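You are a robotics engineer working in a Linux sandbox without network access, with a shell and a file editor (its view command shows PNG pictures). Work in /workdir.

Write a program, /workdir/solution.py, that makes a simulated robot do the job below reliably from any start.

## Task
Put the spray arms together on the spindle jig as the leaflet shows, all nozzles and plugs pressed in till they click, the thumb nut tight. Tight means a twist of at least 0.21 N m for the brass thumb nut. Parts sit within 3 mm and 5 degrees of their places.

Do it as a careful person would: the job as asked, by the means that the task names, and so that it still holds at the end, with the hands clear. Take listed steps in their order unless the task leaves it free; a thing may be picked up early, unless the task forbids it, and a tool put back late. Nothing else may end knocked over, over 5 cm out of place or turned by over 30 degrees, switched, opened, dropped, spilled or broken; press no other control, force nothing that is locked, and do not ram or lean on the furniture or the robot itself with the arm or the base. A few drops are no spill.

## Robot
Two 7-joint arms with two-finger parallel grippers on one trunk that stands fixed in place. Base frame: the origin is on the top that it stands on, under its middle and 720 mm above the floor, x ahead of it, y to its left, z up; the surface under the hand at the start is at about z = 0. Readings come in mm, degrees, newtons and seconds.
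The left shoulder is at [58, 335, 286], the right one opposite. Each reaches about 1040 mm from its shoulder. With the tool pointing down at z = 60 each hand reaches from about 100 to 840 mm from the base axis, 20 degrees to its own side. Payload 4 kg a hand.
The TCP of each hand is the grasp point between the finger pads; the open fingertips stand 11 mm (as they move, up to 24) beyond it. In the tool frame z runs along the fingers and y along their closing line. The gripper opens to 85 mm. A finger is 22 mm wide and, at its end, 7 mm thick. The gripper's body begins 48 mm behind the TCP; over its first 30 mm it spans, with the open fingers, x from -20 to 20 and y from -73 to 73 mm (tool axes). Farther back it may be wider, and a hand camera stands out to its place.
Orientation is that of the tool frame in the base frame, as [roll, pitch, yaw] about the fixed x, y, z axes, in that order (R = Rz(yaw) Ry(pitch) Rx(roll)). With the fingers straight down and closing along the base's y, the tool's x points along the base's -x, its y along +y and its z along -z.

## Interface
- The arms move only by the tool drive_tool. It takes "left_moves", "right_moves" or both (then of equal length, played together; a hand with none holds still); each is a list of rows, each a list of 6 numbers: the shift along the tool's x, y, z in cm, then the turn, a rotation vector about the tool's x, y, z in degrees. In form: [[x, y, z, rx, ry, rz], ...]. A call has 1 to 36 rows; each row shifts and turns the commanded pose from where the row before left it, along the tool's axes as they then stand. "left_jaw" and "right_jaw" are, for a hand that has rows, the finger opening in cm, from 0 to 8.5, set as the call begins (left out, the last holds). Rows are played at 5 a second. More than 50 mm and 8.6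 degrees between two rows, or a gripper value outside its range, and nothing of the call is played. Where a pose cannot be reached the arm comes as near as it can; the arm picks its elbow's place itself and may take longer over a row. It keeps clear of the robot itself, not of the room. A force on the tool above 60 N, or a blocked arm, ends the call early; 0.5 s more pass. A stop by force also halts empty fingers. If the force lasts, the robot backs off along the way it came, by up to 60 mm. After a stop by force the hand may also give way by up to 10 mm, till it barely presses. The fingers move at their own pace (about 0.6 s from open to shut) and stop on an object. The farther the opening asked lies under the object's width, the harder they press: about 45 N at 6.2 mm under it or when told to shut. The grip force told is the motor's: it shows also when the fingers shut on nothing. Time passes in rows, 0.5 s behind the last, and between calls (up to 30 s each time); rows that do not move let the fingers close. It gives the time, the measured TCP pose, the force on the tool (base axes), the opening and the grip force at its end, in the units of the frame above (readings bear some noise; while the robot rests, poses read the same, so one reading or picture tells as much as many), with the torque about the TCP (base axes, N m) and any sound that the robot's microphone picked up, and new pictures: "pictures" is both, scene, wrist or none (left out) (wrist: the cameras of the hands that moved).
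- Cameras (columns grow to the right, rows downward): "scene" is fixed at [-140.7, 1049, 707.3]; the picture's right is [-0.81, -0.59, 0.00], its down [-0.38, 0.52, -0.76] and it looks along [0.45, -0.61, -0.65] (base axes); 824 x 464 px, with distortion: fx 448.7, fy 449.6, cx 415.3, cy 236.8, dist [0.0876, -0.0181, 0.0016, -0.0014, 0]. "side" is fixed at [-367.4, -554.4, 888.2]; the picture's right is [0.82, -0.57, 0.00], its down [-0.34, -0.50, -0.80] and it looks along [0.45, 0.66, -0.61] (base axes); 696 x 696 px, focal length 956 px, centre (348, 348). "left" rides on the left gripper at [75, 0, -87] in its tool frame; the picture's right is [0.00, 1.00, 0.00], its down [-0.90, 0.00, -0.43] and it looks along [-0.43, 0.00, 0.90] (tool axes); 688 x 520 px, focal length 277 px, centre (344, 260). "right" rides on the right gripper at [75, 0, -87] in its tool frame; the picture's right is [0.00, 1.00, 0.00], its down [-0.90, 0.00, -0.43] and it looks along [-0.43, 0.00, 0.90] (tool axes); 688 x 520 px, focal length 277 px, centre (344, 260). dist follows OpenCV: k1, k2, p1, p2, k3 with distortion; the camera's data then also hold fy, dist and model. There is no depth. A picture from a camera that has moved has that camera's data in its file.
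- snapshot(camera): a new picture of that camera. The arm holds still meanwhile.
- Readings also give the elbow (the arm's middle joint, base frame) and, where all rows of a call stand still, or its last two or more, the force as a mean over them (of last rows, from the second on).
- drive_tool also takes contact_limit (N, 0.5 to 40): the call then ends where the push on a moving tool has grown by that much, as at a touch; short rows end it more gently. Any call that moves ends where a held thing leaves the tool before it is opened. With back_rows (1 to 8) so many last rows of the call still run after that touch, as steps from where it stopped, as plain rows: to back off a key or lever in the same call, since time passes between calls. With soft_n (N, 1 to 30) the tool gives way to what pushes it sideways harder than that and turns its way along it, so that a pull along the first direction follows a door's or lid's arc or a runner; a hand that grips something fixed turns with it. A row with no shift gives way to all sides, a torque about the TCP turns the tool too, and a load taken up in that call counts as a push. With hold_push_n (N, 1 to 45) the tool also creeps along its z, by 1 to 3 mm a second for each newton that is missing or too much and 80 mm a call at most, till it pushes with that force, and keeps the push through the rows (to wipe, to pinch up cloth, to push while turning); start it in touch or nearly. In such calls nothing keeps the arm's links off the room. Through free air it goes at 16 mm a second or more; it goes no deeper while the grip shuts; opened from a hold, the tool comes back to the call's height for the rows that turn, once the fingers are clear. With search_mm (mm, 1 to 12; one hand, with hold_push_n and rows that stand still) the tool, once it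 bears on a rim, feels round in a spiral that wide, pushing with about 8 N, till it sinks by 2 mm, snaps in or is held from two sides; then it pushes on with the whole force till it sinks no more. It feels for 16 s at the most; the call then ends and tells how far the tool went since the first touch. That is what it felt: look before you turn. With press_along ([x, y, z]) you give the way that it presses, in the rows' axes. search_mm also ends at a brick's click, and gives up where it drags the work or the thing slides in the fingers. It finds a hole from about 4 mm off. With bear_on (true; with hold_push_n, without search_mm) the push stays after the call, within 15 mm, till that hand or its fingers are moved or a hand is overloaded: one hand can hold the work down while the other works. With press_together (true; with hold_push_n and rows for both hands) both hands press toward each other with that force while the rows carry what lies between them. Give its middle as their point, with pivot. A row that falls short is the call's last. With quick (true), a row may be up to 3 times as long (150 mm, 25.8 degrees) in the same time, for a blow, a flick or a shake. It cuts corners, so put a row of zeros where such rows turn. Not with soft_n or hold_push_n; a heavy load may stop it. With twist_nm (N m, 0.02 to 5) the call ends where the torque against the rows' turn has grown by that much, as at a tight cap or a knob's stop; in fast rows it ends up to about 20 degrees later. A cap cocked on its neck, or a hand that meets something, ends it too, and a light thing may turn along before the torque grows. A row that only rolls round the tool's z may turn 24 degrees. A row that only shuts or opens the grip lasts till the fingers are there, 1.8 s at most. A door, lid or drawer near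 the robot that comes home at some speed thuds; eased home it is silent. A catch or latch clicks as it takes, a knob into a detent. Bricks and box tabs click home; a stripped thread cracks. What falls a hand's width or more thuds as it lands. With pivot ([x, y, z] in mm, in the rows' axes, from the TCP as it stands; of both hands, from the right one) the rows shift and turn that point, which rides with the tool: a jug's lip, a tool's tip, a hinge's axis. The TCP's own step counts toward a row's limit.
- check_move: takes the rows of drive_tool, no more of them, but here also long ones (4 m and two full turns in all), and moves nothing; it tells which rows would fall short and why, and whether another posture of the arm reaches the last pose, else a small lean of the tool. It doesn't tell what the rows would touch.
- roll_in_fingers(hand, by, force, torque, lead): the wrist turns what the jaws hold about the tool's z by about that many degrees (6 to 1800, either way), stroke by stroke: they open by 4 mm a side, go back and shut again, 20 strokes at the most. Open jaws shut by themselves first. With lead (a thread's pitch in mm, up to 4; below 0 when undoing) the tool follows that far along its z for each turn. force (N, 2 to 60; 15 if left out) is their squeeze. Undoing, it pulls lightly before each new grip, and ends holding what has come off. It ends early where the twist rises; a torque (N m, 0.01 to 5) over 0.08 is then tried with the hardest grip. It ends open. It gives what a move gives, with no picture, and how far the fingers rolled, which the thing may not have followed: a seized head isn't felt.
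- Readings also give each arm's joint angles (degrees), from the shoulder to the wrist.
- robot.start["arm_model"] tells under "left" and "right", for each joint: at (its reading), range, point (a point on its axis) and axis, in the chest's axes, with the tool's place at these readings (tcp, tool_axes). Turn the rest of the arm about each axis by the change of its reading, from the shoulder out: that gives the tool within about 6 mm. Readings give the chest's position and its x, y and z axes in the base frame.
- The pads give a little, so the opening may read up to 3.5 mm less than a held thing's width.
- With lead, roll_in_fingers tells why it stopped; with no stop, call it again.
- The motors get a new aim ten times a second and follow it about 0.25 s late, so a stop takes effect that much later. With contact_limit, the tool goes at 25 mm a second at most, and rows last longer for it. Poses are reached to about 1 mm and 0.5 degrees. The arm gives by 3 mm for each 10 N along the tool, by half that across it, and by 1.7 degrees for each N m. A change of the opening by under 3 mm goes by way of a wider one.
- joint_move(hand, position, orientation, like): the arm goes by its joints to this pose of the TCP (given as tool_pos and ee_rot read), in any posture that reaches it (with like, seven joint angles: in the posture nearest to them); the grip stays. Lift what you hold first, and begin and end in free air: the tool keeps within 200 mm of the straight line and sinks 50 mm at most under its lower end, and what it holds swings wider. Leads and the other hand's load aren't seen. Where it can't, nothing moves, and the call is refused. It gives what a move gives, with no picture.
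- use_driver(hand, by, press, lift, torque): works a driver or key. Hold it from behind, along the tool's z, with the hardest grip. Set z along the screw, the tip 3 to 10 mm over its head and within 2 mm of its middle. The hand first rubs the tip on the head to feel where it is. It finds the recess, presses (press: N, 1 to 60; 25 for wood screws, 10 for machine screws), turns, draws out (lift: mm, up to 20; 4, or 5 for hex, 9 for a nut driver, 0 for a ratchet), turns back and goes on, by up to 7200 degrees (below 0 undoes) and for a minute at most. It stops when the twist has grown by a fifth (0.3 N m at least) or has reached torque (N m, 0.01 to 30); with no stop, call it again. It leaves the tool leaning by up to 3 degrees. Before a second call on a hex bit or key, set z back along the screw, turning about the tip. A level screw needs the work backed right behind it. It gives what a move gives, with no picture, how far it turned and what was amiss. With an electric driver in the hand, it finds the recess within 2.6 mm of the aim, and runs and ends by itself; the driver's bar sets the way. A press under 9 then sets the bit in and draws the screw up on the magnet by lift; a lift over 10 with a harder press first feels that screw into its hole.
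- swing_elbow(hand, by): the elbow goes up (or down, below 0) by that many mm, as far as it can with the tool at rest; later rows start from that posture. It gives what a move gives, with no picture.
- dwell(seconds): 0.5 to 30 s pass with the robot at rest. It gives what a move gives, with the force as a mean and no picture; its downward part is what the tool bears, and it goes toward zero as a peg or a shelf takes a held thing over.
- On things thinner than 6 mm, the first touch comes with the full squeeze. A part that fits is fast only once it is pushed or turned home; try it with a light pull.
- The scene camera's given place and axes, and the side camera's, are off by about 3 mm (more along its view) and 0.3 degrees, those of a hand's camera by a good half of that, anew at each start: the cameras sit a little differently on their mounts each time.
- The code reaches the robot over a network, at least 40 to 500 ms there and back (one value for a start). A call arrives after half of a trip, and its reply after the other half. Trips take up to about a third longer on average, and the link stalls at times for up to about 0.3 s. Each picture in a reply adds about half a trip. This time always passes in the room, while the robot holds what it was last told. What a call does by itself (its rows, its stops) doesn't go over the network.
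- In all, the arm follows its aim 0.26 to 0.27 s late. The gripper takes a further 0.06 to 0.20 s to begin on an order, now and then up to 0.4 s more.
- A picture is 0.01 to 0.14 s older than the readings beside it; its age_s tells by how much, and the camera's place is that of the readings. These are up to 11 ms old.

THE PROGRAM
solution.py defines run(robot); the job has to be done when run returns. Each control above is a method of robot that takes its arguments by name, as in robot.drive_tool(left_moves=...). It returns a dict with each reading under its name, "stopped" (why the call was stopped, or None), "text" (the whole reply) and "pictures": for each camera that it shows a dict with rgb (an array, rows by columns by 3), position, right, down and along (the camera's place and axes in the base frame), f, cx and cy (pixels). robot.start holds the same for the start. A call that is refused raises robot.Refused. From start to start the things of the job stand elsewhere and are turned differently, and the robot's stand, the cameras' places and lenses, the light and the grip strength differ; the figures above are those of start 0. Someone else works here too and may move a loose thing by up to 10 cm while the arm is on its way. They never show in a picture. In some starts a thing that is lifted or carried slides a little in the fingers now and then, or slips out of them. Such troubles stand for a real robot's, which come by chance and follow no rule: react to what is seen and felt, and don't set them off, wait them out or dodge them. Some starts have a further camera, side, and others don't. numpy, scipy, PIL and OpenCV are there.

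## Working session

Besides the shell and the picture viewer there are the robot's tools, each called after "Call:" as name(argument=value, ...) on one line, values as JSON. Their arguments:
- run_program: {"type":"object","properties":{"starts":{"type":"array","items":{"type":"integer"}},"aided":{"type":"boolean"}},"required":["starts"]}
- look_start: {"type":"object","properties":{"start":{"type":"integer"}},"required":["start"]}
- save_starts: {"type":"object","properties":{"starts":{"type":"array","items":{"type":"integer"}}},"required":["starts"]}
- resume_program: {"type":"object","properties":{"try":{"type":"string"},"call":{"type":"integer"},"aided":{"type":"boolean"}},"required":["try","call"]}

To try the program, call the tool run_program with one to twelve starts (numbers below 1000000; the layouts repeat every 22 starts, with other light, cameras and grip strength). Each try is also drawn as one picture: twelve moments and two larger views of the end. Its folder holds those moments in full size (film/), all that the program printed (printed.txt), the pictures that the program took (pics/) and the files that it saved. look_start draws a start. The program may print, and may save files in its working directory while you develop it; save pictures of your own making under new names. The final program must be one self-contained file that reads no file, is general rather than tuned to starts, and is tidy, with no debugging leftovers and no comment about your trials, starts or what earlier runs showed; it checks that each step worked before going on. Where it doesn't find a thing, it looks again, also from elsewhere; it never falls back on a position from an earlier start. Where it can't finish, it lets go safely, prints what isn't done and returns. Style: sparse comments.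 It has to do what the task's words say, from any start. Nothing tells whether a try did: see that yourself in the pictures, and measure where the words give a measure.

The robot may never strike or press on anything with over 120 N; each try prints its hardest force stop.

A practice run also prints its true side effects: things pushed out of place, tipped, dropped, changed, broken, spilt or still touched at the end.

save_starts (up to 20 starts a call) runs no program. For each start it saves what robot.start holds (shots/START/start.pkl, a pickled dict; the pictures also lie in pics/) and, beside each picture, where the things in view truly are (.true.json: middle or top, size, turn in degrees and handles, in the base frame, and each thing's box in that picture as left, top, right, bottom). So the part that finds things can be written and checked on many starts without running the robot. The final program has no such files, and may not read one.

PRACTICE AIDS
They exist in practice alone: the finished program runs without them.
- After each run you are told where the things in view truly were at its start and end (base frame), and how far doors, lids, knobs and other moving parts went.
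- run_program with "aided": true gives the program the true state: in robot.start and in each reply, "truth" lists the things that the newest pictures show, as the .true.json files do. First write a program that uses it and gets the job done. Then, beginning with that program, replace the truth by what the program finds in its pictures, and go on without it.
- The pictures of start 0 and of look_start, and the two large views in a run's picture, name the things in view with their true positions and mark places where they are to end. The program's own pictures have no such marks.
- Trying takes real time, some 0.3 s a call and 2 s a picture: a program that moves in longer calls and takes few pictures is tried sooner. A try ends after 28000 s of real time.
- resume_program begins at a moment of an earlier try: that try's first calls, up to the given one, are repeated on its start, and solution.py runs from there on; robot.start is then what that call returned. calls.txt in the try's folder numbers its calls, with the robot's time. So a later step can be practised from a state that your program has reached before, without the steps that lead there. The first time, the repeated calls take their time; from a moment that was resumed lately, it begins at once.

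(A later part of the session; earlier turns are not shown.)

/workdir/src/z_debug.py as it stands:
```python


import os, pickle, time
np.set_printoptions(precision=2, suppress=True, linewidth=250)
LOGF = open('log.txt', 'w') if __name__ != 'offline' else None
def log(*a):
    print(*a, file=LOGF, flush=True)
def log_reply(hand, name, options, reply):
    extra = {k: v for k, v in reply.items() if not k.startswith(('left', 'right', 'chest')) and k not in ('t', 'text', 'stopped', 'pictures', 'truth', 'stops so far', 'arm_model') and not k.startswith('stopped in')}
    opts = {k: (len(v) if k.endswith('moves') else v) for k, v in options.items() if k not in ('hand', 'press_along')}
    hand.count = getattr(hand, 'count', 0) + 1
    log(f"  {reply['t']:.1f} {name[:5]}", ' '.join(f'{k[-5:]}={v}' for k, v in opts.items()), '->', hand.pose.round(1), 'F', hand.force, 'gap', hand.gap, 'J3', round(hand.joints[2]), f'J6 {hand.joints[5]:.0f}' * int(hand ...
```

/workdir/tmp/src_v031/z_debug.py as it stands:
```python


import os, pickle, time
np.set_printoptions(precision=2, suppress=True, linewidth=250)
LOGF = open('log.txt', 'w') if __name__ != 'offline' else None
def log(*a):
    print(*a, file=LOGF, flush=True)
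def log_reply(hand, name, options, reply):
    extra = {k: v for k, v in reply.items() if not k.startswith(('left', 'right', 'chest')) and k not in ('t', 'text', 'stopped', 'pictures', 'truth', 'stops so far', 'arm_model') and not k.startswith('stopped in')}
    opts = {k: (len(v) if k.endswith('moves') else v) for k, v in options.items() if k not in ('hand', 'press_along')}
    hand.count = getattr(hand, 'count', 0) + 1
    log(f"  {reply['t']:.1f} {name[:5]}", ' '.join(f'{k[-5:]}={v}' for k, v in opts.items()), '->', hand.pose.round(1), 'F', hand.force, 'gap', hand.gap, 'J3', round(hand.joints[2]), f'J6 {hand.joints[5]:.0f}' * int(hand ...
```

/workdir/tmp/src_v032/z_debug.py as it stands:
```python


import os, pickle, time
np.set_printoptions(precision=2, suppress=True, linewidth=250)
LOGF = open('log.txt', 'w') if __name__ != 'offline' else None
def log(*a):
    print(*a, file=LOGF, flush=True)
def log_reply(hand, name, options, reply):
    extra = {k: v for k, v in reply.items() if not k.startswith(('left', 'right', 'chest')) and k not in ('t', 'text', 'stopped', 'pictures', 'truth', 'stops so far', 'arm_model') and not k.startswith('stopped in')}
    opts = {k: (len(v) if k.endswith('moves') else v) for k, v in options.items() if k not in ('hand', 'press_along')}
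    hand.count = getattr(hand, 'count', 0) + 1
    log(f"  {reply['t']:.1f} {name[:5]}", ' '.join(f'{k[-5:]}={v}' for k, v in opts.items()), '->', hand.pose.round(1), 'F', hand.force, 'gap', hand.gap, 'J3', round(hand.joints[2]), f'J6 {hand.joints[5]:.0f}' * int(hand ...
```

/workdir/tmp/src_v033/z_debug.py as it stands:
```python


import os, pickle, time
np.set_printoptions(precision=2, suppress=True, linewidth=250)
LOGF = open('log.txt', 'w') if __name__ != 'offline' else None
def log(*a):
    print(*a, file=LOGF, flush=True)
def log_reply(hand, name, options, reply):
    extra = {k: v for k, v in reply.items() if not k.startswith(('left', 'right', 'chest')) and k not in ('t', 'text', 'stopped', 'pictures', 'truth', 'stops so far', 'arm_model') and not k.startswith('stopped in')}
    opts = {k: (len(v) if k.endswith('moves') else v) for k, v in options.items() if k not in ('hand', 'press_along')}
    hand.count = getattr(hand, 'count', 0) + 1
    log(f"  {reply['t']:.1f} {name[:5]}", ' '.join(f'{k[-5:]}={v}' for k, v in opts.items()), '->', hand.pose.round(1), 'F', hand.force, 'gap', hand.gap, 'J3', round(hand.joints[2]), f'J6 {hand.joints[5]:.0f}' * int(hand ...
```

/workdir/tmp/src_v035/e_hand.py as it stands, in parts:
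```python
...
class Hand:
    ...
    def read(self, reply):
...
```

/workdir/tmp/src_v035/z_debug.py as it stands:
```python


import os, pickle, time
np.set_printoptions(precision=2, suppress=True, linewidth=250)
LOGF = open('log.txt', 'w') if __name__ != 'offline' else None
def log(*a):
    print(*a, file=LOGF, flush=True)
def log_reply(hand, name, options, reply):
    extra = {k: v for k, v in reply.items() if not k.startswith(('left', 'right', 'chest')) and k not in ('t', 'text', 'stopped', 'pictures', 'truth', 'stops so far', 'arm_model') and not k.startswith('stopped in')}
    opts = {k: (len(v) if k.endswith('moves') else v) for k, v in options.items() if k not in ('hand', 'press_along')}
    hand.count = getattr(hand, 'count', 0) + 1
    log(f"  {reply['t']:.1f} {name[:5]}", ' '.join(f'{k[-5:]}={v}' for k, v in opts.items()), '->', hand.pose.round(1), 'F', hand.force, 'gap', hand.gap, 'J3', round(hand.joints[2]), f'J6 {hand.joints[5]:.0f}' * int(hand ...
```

```bash
cd /workdir; grep -A8 "^drag" runs/035_start13/log.txt | grep -v "look\|jaw=8.5\|^--" | cut -c1-165 | head -36; for s in 12 17; do echo == $s; grep "^drag\|TRUTH" runs/035_start$s/log.txt | grep -B1 -A1 "^drag" | cut -c1-170; done; python - <<'E'
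import glob,cv2,numpy as np
L=open('runs/035_start1/log.txt').read().split('\n')
fs=sorted(glob.glob('runs/035_start1/pics/*_left.png'))[1:]
idx=[sum(l.strip()=='look' for l in L[:i])-1 for i,l in enumerate(L) if 'in hand' in l][:3]
print([fs[i] for i in idx])
cv2.imwrite('tmp/a.png',np.hstack([cv2.imread(fs[i]) for i in idx]))
E
```

```text
drag wash nozzle [281.19 263.65  18.  ] 0 (array([284.31, 266.85,  50.82, 225.  ,   0.  , -15.  ]), array([ 3.53, 14.58,  0.  ,  0.  ,  0.  ,  0.  ]))
  420.8 drive moves=2 t_jaw=0.0 -> [344.3 191.5 108.5  69.7  -0.1  -0.3] F [ 0.2 -0.6  0.4] gap 0.0 J3 -30   
  424.0 drive moves=11 -> [319.8 228.3 110.  147.3  -0.3  -7.5] F [ 0.1  0.2 -0.7] gap 0.0 J3 -2   
  427.2 drive moves=11 -> [ 292.9  258.2   95.2 -135.    -0.1  -15.2] F [0.3 0.2 0. ] gap 0.0 J3 15   
  429.2 drive moves=5 -> [ 286.4  264.6   64.7 -134.9   -0.1  -15.3] F [ 0.9  0.4 -0.1] gap 0.0 J3 14   
  431.4 drive moves=6 limit=2 -> [ 284.5  266.2   53.4 -134.9   -0.1  -14.8] F [-0.5  0.   0.4] gap 0.0 J3 14   
  433.3 drive moves=8 limit=2 -> [ 285.1  265.9   50.8 -135.     0.2  -14.8] F [0.  0.5 0.5] gap 0.0 J3 13  stopped in row 5 (left hand): touch 
  434.5 drive moves=1 -> [ 285.3  265.9   50.7 -134.9    0.1  -14.8] F [-1.3  0.1  2.9] gap 0.0 J3 13   
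  436.3 drive moves=4 limit=15 -> [ 288.6  281.    48.  -135.3    0.3  -14.8] F [ 0.  -0.5  0.4] gap 0.0 J3 14   
drag wash nozzle [297.77 254.47  18.  ] 0 (array([300.33, 257.67,  50.82, 165.  ,   0.  , -15.  ]), array([-26.72, -36.21,   0.  ,   0.  ,   0.  ,   0.  ]))
  471.1 drive moves=2 t_jaw=0.0 -> [ 365.3  290.2  217.  -135.1   25.     0. ] F [ 0.2 -0.1  0.6] gap 0.0 J3 13   
  474.2 drive moves=10 -> [296.3 246.1  95.5 165.    0.2 -15.2] F [ 0.2 -0.3 -0.4] gap 0.0 J3 4   
  476.2 drive moves=5 -> [300.1 254.6  62.4 164.9  -0.1 -14.9] F [-0.2  0.5 -0.5] gap 0.0 J3 8   
  477.4 drive moves=1 -> [300.3 254.3  64.3 164.9  -0.2 -14.9] F [ 0.2 -0.4 -0.5] gap 0.0 J3 8   
  479.6 drive moves=6 limit=2 -> [299.7 256.2  54.6 164.9   0.4 -15.1] F [0.  0.4 0.2] gap 0.0 J3 8 J6 21  
  481.9 drive moves=9 limit=2 -> [299.8 257.3  51.  165.2   0.1 -15. ] F [ 0.  -0.7  0.7] gap 0.0 J3 9 J6 20 stopped in row 7 (left hand): touch 
  483.1 drive moves=1 -> [299.8 257.1  51.  165.2   0.1 -15. ] F [-0.7  0.2  2.8] gap 0.0 J3 9 J6 20  
  486.5 drive moves=12 limit=15 -> [273.  220.4  48.6 165.2   0.1 -15. ] F [0.7 0.  0.1] gap 0.0 J3 8 J6 22  
drag wash nozzle [298.75 255.71  18.  ] 0 (array([301.43, 258.82,  50.82, 165.  ,   0.  , -15.  ]), array([-10.37, -43.79,   0.  ,   0.  ,   0.  ,   0.  ]))
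  519.8 drive moves=2 t_jaw=0.0 -> [344.8 334.5 207.3 -90.4  36.9  -0.2] F [0.1 1.2 0.5] gap 0.0 J3 25   
  522.5 drive moves=8 -> [ 327.9  291.1  154.4 -139.4   19.7   -6.7] F [-0.7 -0.5  1. ] gap 0.0 J3 15   
  525.3 drive moves=9 -> [297.9 246.9  94.6 165.3  -0.  -15.2] F [ 0.6  0.2 -0.6] gap 0.0 J3 9   
  527.2 drive moves=4 -> [300.4 255.1  64.8 164.8   0.1 -15.2] F [-0.7  0.6  0. ] gap 0.0 J3 12   
  529.5 drive moves=6 limit=2 -> [301.1 257.7  53.2 165.1  -0.1 -14.8] F [0.4 1.1 0.2] gap 0.0 J3 13 J6 19  
  531.6 drive moves=8 limit=2 -> [302.1 258.6  50.5 165.1  -0.  -14.9] F [0.  0.  0.5] gap 0.0 J3 13 J6 19 stopped in row 5 (left hand): touch 
  532.8 drive moves=1 -> [302.2 258.5  50.4 165.1  -0.1 -14.9] F [0.9 0.5 3.6] gap 0.0 J3 13 J6 19  
  536.2 drive moves=12 limit=15 -> [290.7 215.6  48.  165.1  -0.1 -14.9] F [-1.1 -0.8  0.3] gap 0.0 J3 11   
drag wash nozzle [304.89 252.71  18.  ] 0 (array([308.33, 255.61,  50.09, 180.  ,   0.  ,   0.  ]), array([-18.87, -40.85,   0.  ,   0.  ,   0.  ,   0.  ]))
  566.4 drive moves=2 t_jaw=0.0 -> [343.9 335.  207.2 -90.5  37.    0.4] F [-0.3 -1.2  0.2] gap 0.0 J3 29   
  570.3 drive moves=14 -> [306.5 255.7  94.4 179.9   0.4   0.1] F [-0.8  1.3  0.3] gap 0.0 J3 6   
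  572.2 drive moves=4 -> [310.7 256.   64.  180.   -0.   -0.2] F [-0.3  0.2  0.1] gap 0.0 J3 5 J6 18  
  573.5 drive moves=1 -> [307.3 255.8  64.5 180.   -0.   -0.2] F [-0.6  0.  -0.7] gap 0.0 J3 5 J6 18  
  574.7 drive moves=1 -> [308.3 255.3  64.3 180.   -0.    0.5] F [ 0.3 -0.4  0.2] gap 0.0 J3 4 J6 18  
  576.9 drive moves=6 limit=2 -> [308.8 255.3  52.5 180.    0.1  -0.2] F [ 1.   0.3 -1.1] gap 0.0 J3 4 J6 15  
  578.9 drive moves=8 limit=2 -> [309.5 255.2  50.4 180.    0.1  -0.2] F [ 0.1 -0.2  0.3] gap 0.0 J3 4 J6 15 stopped in row 5 (left hand): touch 
  580.1 drive moves=1 -> [309.5 255.2  50.3 180.    0.1  -0.2] F [0.2 0.8 3.4] gap 0.0 J3 4 J6 14  
== 12
   TRUTH rinse nozzle [([397.0, 371.0, 95.0], 0)]
drag rinse nozzle [322.94 226.13  21.5 ] -1 None
   TRUTH rinse nozzle [([397.0, 371.0, 95.0], 0)]
drag rinse nozzle [326.83 229.23  17.  ] 0 None
   TRUTH rinse nozzle [([397.0, 371.0, 95.0], 0)]
--
   TRUTH rinse nozzle [([397.0, 370.0, 95.0], 0)]
drag rinse nozzle [322.64 227.73  21.5 ] -1 (array([319.21, 227.73,  58.86, 180.  ,  15.  ,   0.  ]), array([-45.,   0.,   0.,   0.,   0.,   0.]))
   TRUTH rinse nozzle [([397.0, 370.0, 95.0], 0)]
== 17
   TRUTH wash nozzle [([574.0, 592.0, 8.0], 89)]
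drag wash nozzle [573.82 591.47   8.  ] 0 None
drag wash nozzle [574.3  591.64   8.  ] 0 None
drag wash nozzle [574.14 583.88   8.  ] 0 None
   TRUTH wash nozzle [([575.0, 592.0, 8.0], 90)]
['runs/035_start1/pics/072_left.png', 'runs/035_start1/pics/132_left.png', 'runs/035_start1/pics/183_left.png']
```

View /workdir/tmp/a.png

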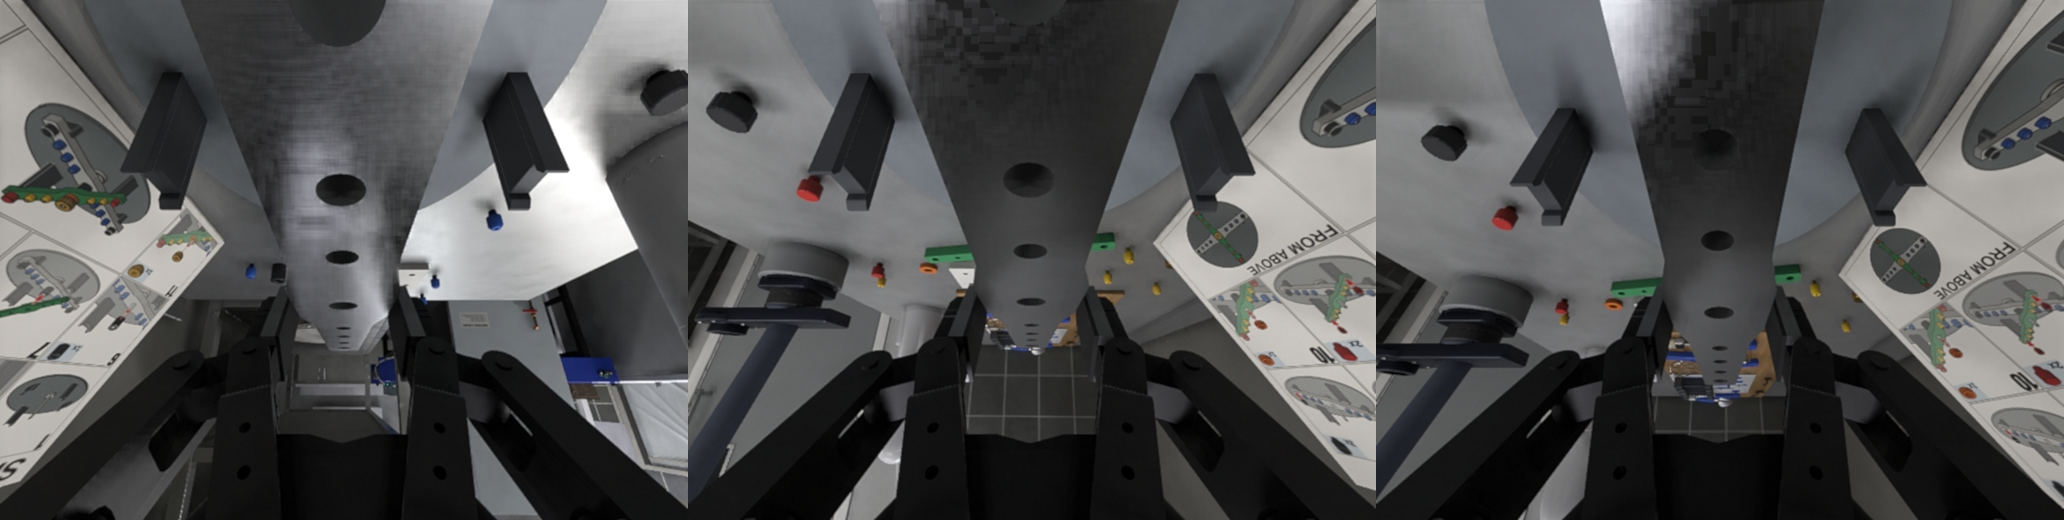

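```bash
cd /workdir && cat build.sh && wc -l src/*.py
```

```text
#!/bin/bash
# ./build.sh [final] [extra.py] : concatenates src into solution.py ("final" strips lines marked #DBG)
cd /workdir
if [ "$1" = final ]; then cat src/[a-g]_*.py | grep -v '#DBG' > solution.py
else cat src/[a-g]_*.py src/z_debug.py $1 > solution.py; fi
python -m py_compile solution.py && wc -l solution.py
   69 src/a_base.py
  139 src/b_parts.py
  303 src/c_vision.py
  278 src/d_plan.py
  153 src/e_hand.py
  276 src/f_bench.py
  517 src/g_job.py
   13 src/z_debug.py
 1748 total
```

```bash
cd /workdir && cat src/a_base.py src/b_parts.py
```

```text
"""Assemble the spray arm set on its spindle jig, in the leaflet's order (mm, degrees, N)."""
import itertools
from contextlib import suppress
from dataclasses import dataclass, replace
from operator import itemgetter

import cv2
import numpy as np
from scipy import ndimage
from scipy.spatial.transform import Rotation

UP = np.array([0.0, 0.0, 1.0])
first = itemgetter(0)


def turn(vector):
    return Rotation.from_rotvec(vector, degrees=True).as_matrix()


def turn_of(matrix):
    return Rotation.from_matrix(matrix).as_rotvec(degrees=True)


def about_z(angle):
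    c, s = np.cos(np.radians(angle)), np.sin(np.radians(angle))
    return np.array([[c, -s, 0], [s, c, 0], [0, 0, 1]])


def about_y(angle):
    c, s = np.cos(np.radians(angle)), np.sin(np.radians(angle))
    return np.array([[c, 0, s], [0, 1, 0], [-s, 0, c]])


def tool_axes(yaw, tilt=0.0):
    """Fingers down; the camera looks toward yaw, and a tilt above 0 leans the fingers that way."""
    return about_z(yaw) @ about_y(-tilt) @ np.diag([-1.0, 1.0, -1.0])


def heading(vector):
    return np.degrees(np.arctan2(vector[1], vector[0]))


def wrap(angle, period=360):
    return (angle + period / 2) % period - period / 2


def norm(vector):
    return np.linalg.norm(vector, axis=-1)


def at_height(point, z):
    return np.array([point[0], point[1], z], float)


def circle(radius, z, centre=(0, 0), count=32):
    a = np.arange(count) * 2 * np.pi / count
    return np.c_[centre[0] + radius * np.cos(a), centre[1] + radius * np.sin(a), np.full(count, z)]


def box(xs, ys, zs):
    return np.array(list(itertools.product(xs, ys, zs)), float)


def frame(point, axes=np.eye(3)):
    return np.block([[axes, np.reshape(point, (3, 1))], [np.zeros(3), 1]])


def placed(where, points):
    return points @ where[:3, :3].T + where[:3, 3]


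# ---------------------------------------------------------------- the things on the table

@dataclass(eq=False)
class Kind:
    """A shape on its base: convex solids from the bottom up, and closed lines on its top and underside."""
    name: str
    colour: str
    width: float
    height: float
    solids: list
    lines: list
    stem: float = 0
    underside: tuple = ()
    length: float = 0
    edge: tuple = ()


@dataclass(eq=False)
class Thing:
    kind: Kind
    where: np.ndarray

    @property
    def middle(self):
        return placed(self.where, UP * self.kind.height / 2)

    @property
    def stance(self):
        """1 upright, -1 upside down, 0 lying (an arm: on its end), or ON_EDGE."""
        return ON_EDGE if self.kind in ARMS and abs(self.where[2, 1]) > 0.7 else round(self.where[2, 2])

    @property
    def askew(self):
        """An arm that neither lies flat on the table nor stands on its end."""
        return self.kind in ARMS and self.stance != 0 and self.middle[2] > self.kind.height / 2 + 2.5

    def turned(self, vector):
        """Its frame after a turn about its own middle."""
        half = UP * self.kind.height / 2
        return self.where @ frame(half, turn(vector)) @ frame(-half)

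    def levelled(self):
        """Its frame without the roll about its length, which level fingers do not follow."""
        return self.turned([-wrap(heading(self.where[2, 2:0:-1]), 90) * self.askew, 0, 0])


@dataclass(eq=False)
class Load(Thing):
    """A part in the tool frame, and its width between the pads."""
    width: float

    @property
    def least(self):
        """With the pads nearer than this, the part is not between them."""
        return min(self.width, self.kind.width) - 4


def peg(name, colour, stem_width, stem, width, height, nozzle):
    r, s = width / 2, stem_width / 2
    shank = np.r_[circle(s - 0.7, 0), circle(s, 0.7), circle(s, stem)]
    if nozzle:
        head = np.r_[circle(r, stem), circle(r, height - 4), circle(r - 2.7, height)]
        lines = [circle(0.28 * r, height)]
    else:
        head = np.r_[circle(r, stem), circle(r, height - 0.8), circle(r - 0.7, height)]
        lines = []
    return Kind(name, colour, width, height, [shank, head], lines, stem)


def ring(name, colour, width, height):
    body = np.r_[circle(width / 2, 0), circle(width / 2, height)]
    return Kind(name, colour, width, height, [body], [circle(6.5, height)], underside=(circle(6.5, 0),))


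def thumb_nut():
    hub, body = np.r_[circle(10, 0), circle(10, 6)], np.r_[circle(15.6, 6), circle(15.6, 17.2), circle(14.8, 18)]
    return Kind("thumb nut", "brass", 32, 18, [hub, body], [circle(5.4, 18)], 6, (circle(10, 0), circle(5.4, 0)))


def slab(name, colour, edge, height, holes):
    """A flat thing, mirrored about both axes; edge gives the corners of one quarter."""
    half = np.r_[np.array(edge) * [-1, 1], edge[::-1]]
    outline = np.c_[np.r_[half, -half], np.full(2 * len(half), height)]
    lines = [outline] + [circle(bore / 2, height, (x, y)) for x, y, bore in holes]
    underside = tuple(line * [1, 1, 0] for line in lines[:2])
    return Kind(name, colour, 2 * edge[-1][1], height, [], lines, 0, underside, 2 * edge[0][0], edge)


def flank(kind):
    """The rim of a flat thing's side face."""
    half = kind.lines[0][:len(kind.lines[0]) // 2]
    return np.r_[half, half[::-1] * [1, 1, 0]]


def both_ways(spans):
    return [sign * span for span in spans for sign in (-1, 1)]


def jig_solids():
    solids = [circle(1, PLATE_TOP, count=96) * np.r_[PLATE, 1], circle(16.5, COLLAR_TOP),
              np.r_[circle(6, COLLAR_TOP), circle(6, 96)]]
    for angle, (span, half, top) in CRADLES.items():
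        sides = (span - 6, span + 6)
        pieces = [box(sides, (-half, half), (PLATE_TOP, top - 9))]
        pieces += [np.r_[box(sides, (s * half, s * (half - 5)), (top - 9, top - 6)),
                         box(sides, (s * half, s * (half - 1.5)), (top,))] for s in (-1, 1)]
        solids += [piece @ about_z(angle).T for piece in pieces]
    return solids


ON_EDGE = 2
PLATE = np.array([135.1, 157.5])
PLATE_TOP, COLLAR_TOP, SPINDLE_TOP, THREAD_PITCH, TRAY_TOP = 10, 20, 120, 1.5, 13
CRADLES = {90: (124, 20.4, 41), 270: (124, 20.4, 41), 0: (103, 16.7, 87), 180: (103, 16.7, 87)}
WASH_JETS, WASH_ENDS = both_ways((50, 79, 108)), both_ways((140,))
RINSE_JETS, RINSE_ENDS = both_ways((52, 85)), both_ways((120,))

JIG = Kind("spindle jig", "any", 315, PLATE_TOP, jig_solids(), [], length=270)
BUSH = ring("bearing bush", "white", 32, 12)
SLEEVE = ring("spacer sleeve", "black", 24, 28)
THRUST_RING = ring("thrust ring", "orange", 28, 9)
NUT = thumb_nut()
WASH_NOZZLE = peg("wash nozzle", "blue", 9, 9, 16, 24, True)
LARGE_PLUG = peg("large end plug", "black", 12, 9, 21, 24, False)
RINSE_NOZZLE = peg("rinse nozzle", "yellow", 7, 8, 14, 23, True)
SMALL_PLUG = peg("small end plug", "red", 10, 8, 18, 23, False)
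WASH_ARM = slab("wash arm", "any", [(156, 11.5), (154, 13.5), (40, 17), (20, 22)], 18,
                [(0, 0, 12.8)] + [(x, 0, 9.4) for x in WASH_JETS] + [(x, 0, 12.4) for x in WASH_ENDS])
RINSE_ARM = slab("rinse arm", "green", [(134, 9), (132, 11), (32, 11), (16, 18)], 15,
                 [(0, 0, 12.8)] + [(x, 0, 7.4) for x in RINSE_JETS] + [(x, 0, 10.4) for x in RINSE_ENDS])
ARMS = (WASH_ARM, RINSE_ARM)
TRAYS = [slab("tray", "white", [(xs[-1] + 23, 48)], TRAY_TOP, [(x, y, 10) for x in xs for y in (-26, 26)])
         for xs in ((-69, -23, 23, 69), (-46, 0, 46))]
SET = {TRAYS[0]: 1, TRAYS[1]: 1, WASH_ARM: 1, RINSE_ARM: 1, BUSH: 1, SLEEVE: 1, THRUST_RING: 1, NUT: 1,
       WASH_NOZZLE: 6, LARGE_PLUG: 2, RINSE_NOZZLE: 4, SMALL_PLUG: 2}
HOLES = {WASH_NOZZLE: (WASH_ARM, WASH_JETS), LARGE_PLUG: (WASH_ARM, WASH_ENDS),
         RINSE_NOZZLE: (RINSE_ARM, RINSE_JETS), SMALL_PLUG: (RINSE_ARM, RINSE_ENDS)}
```

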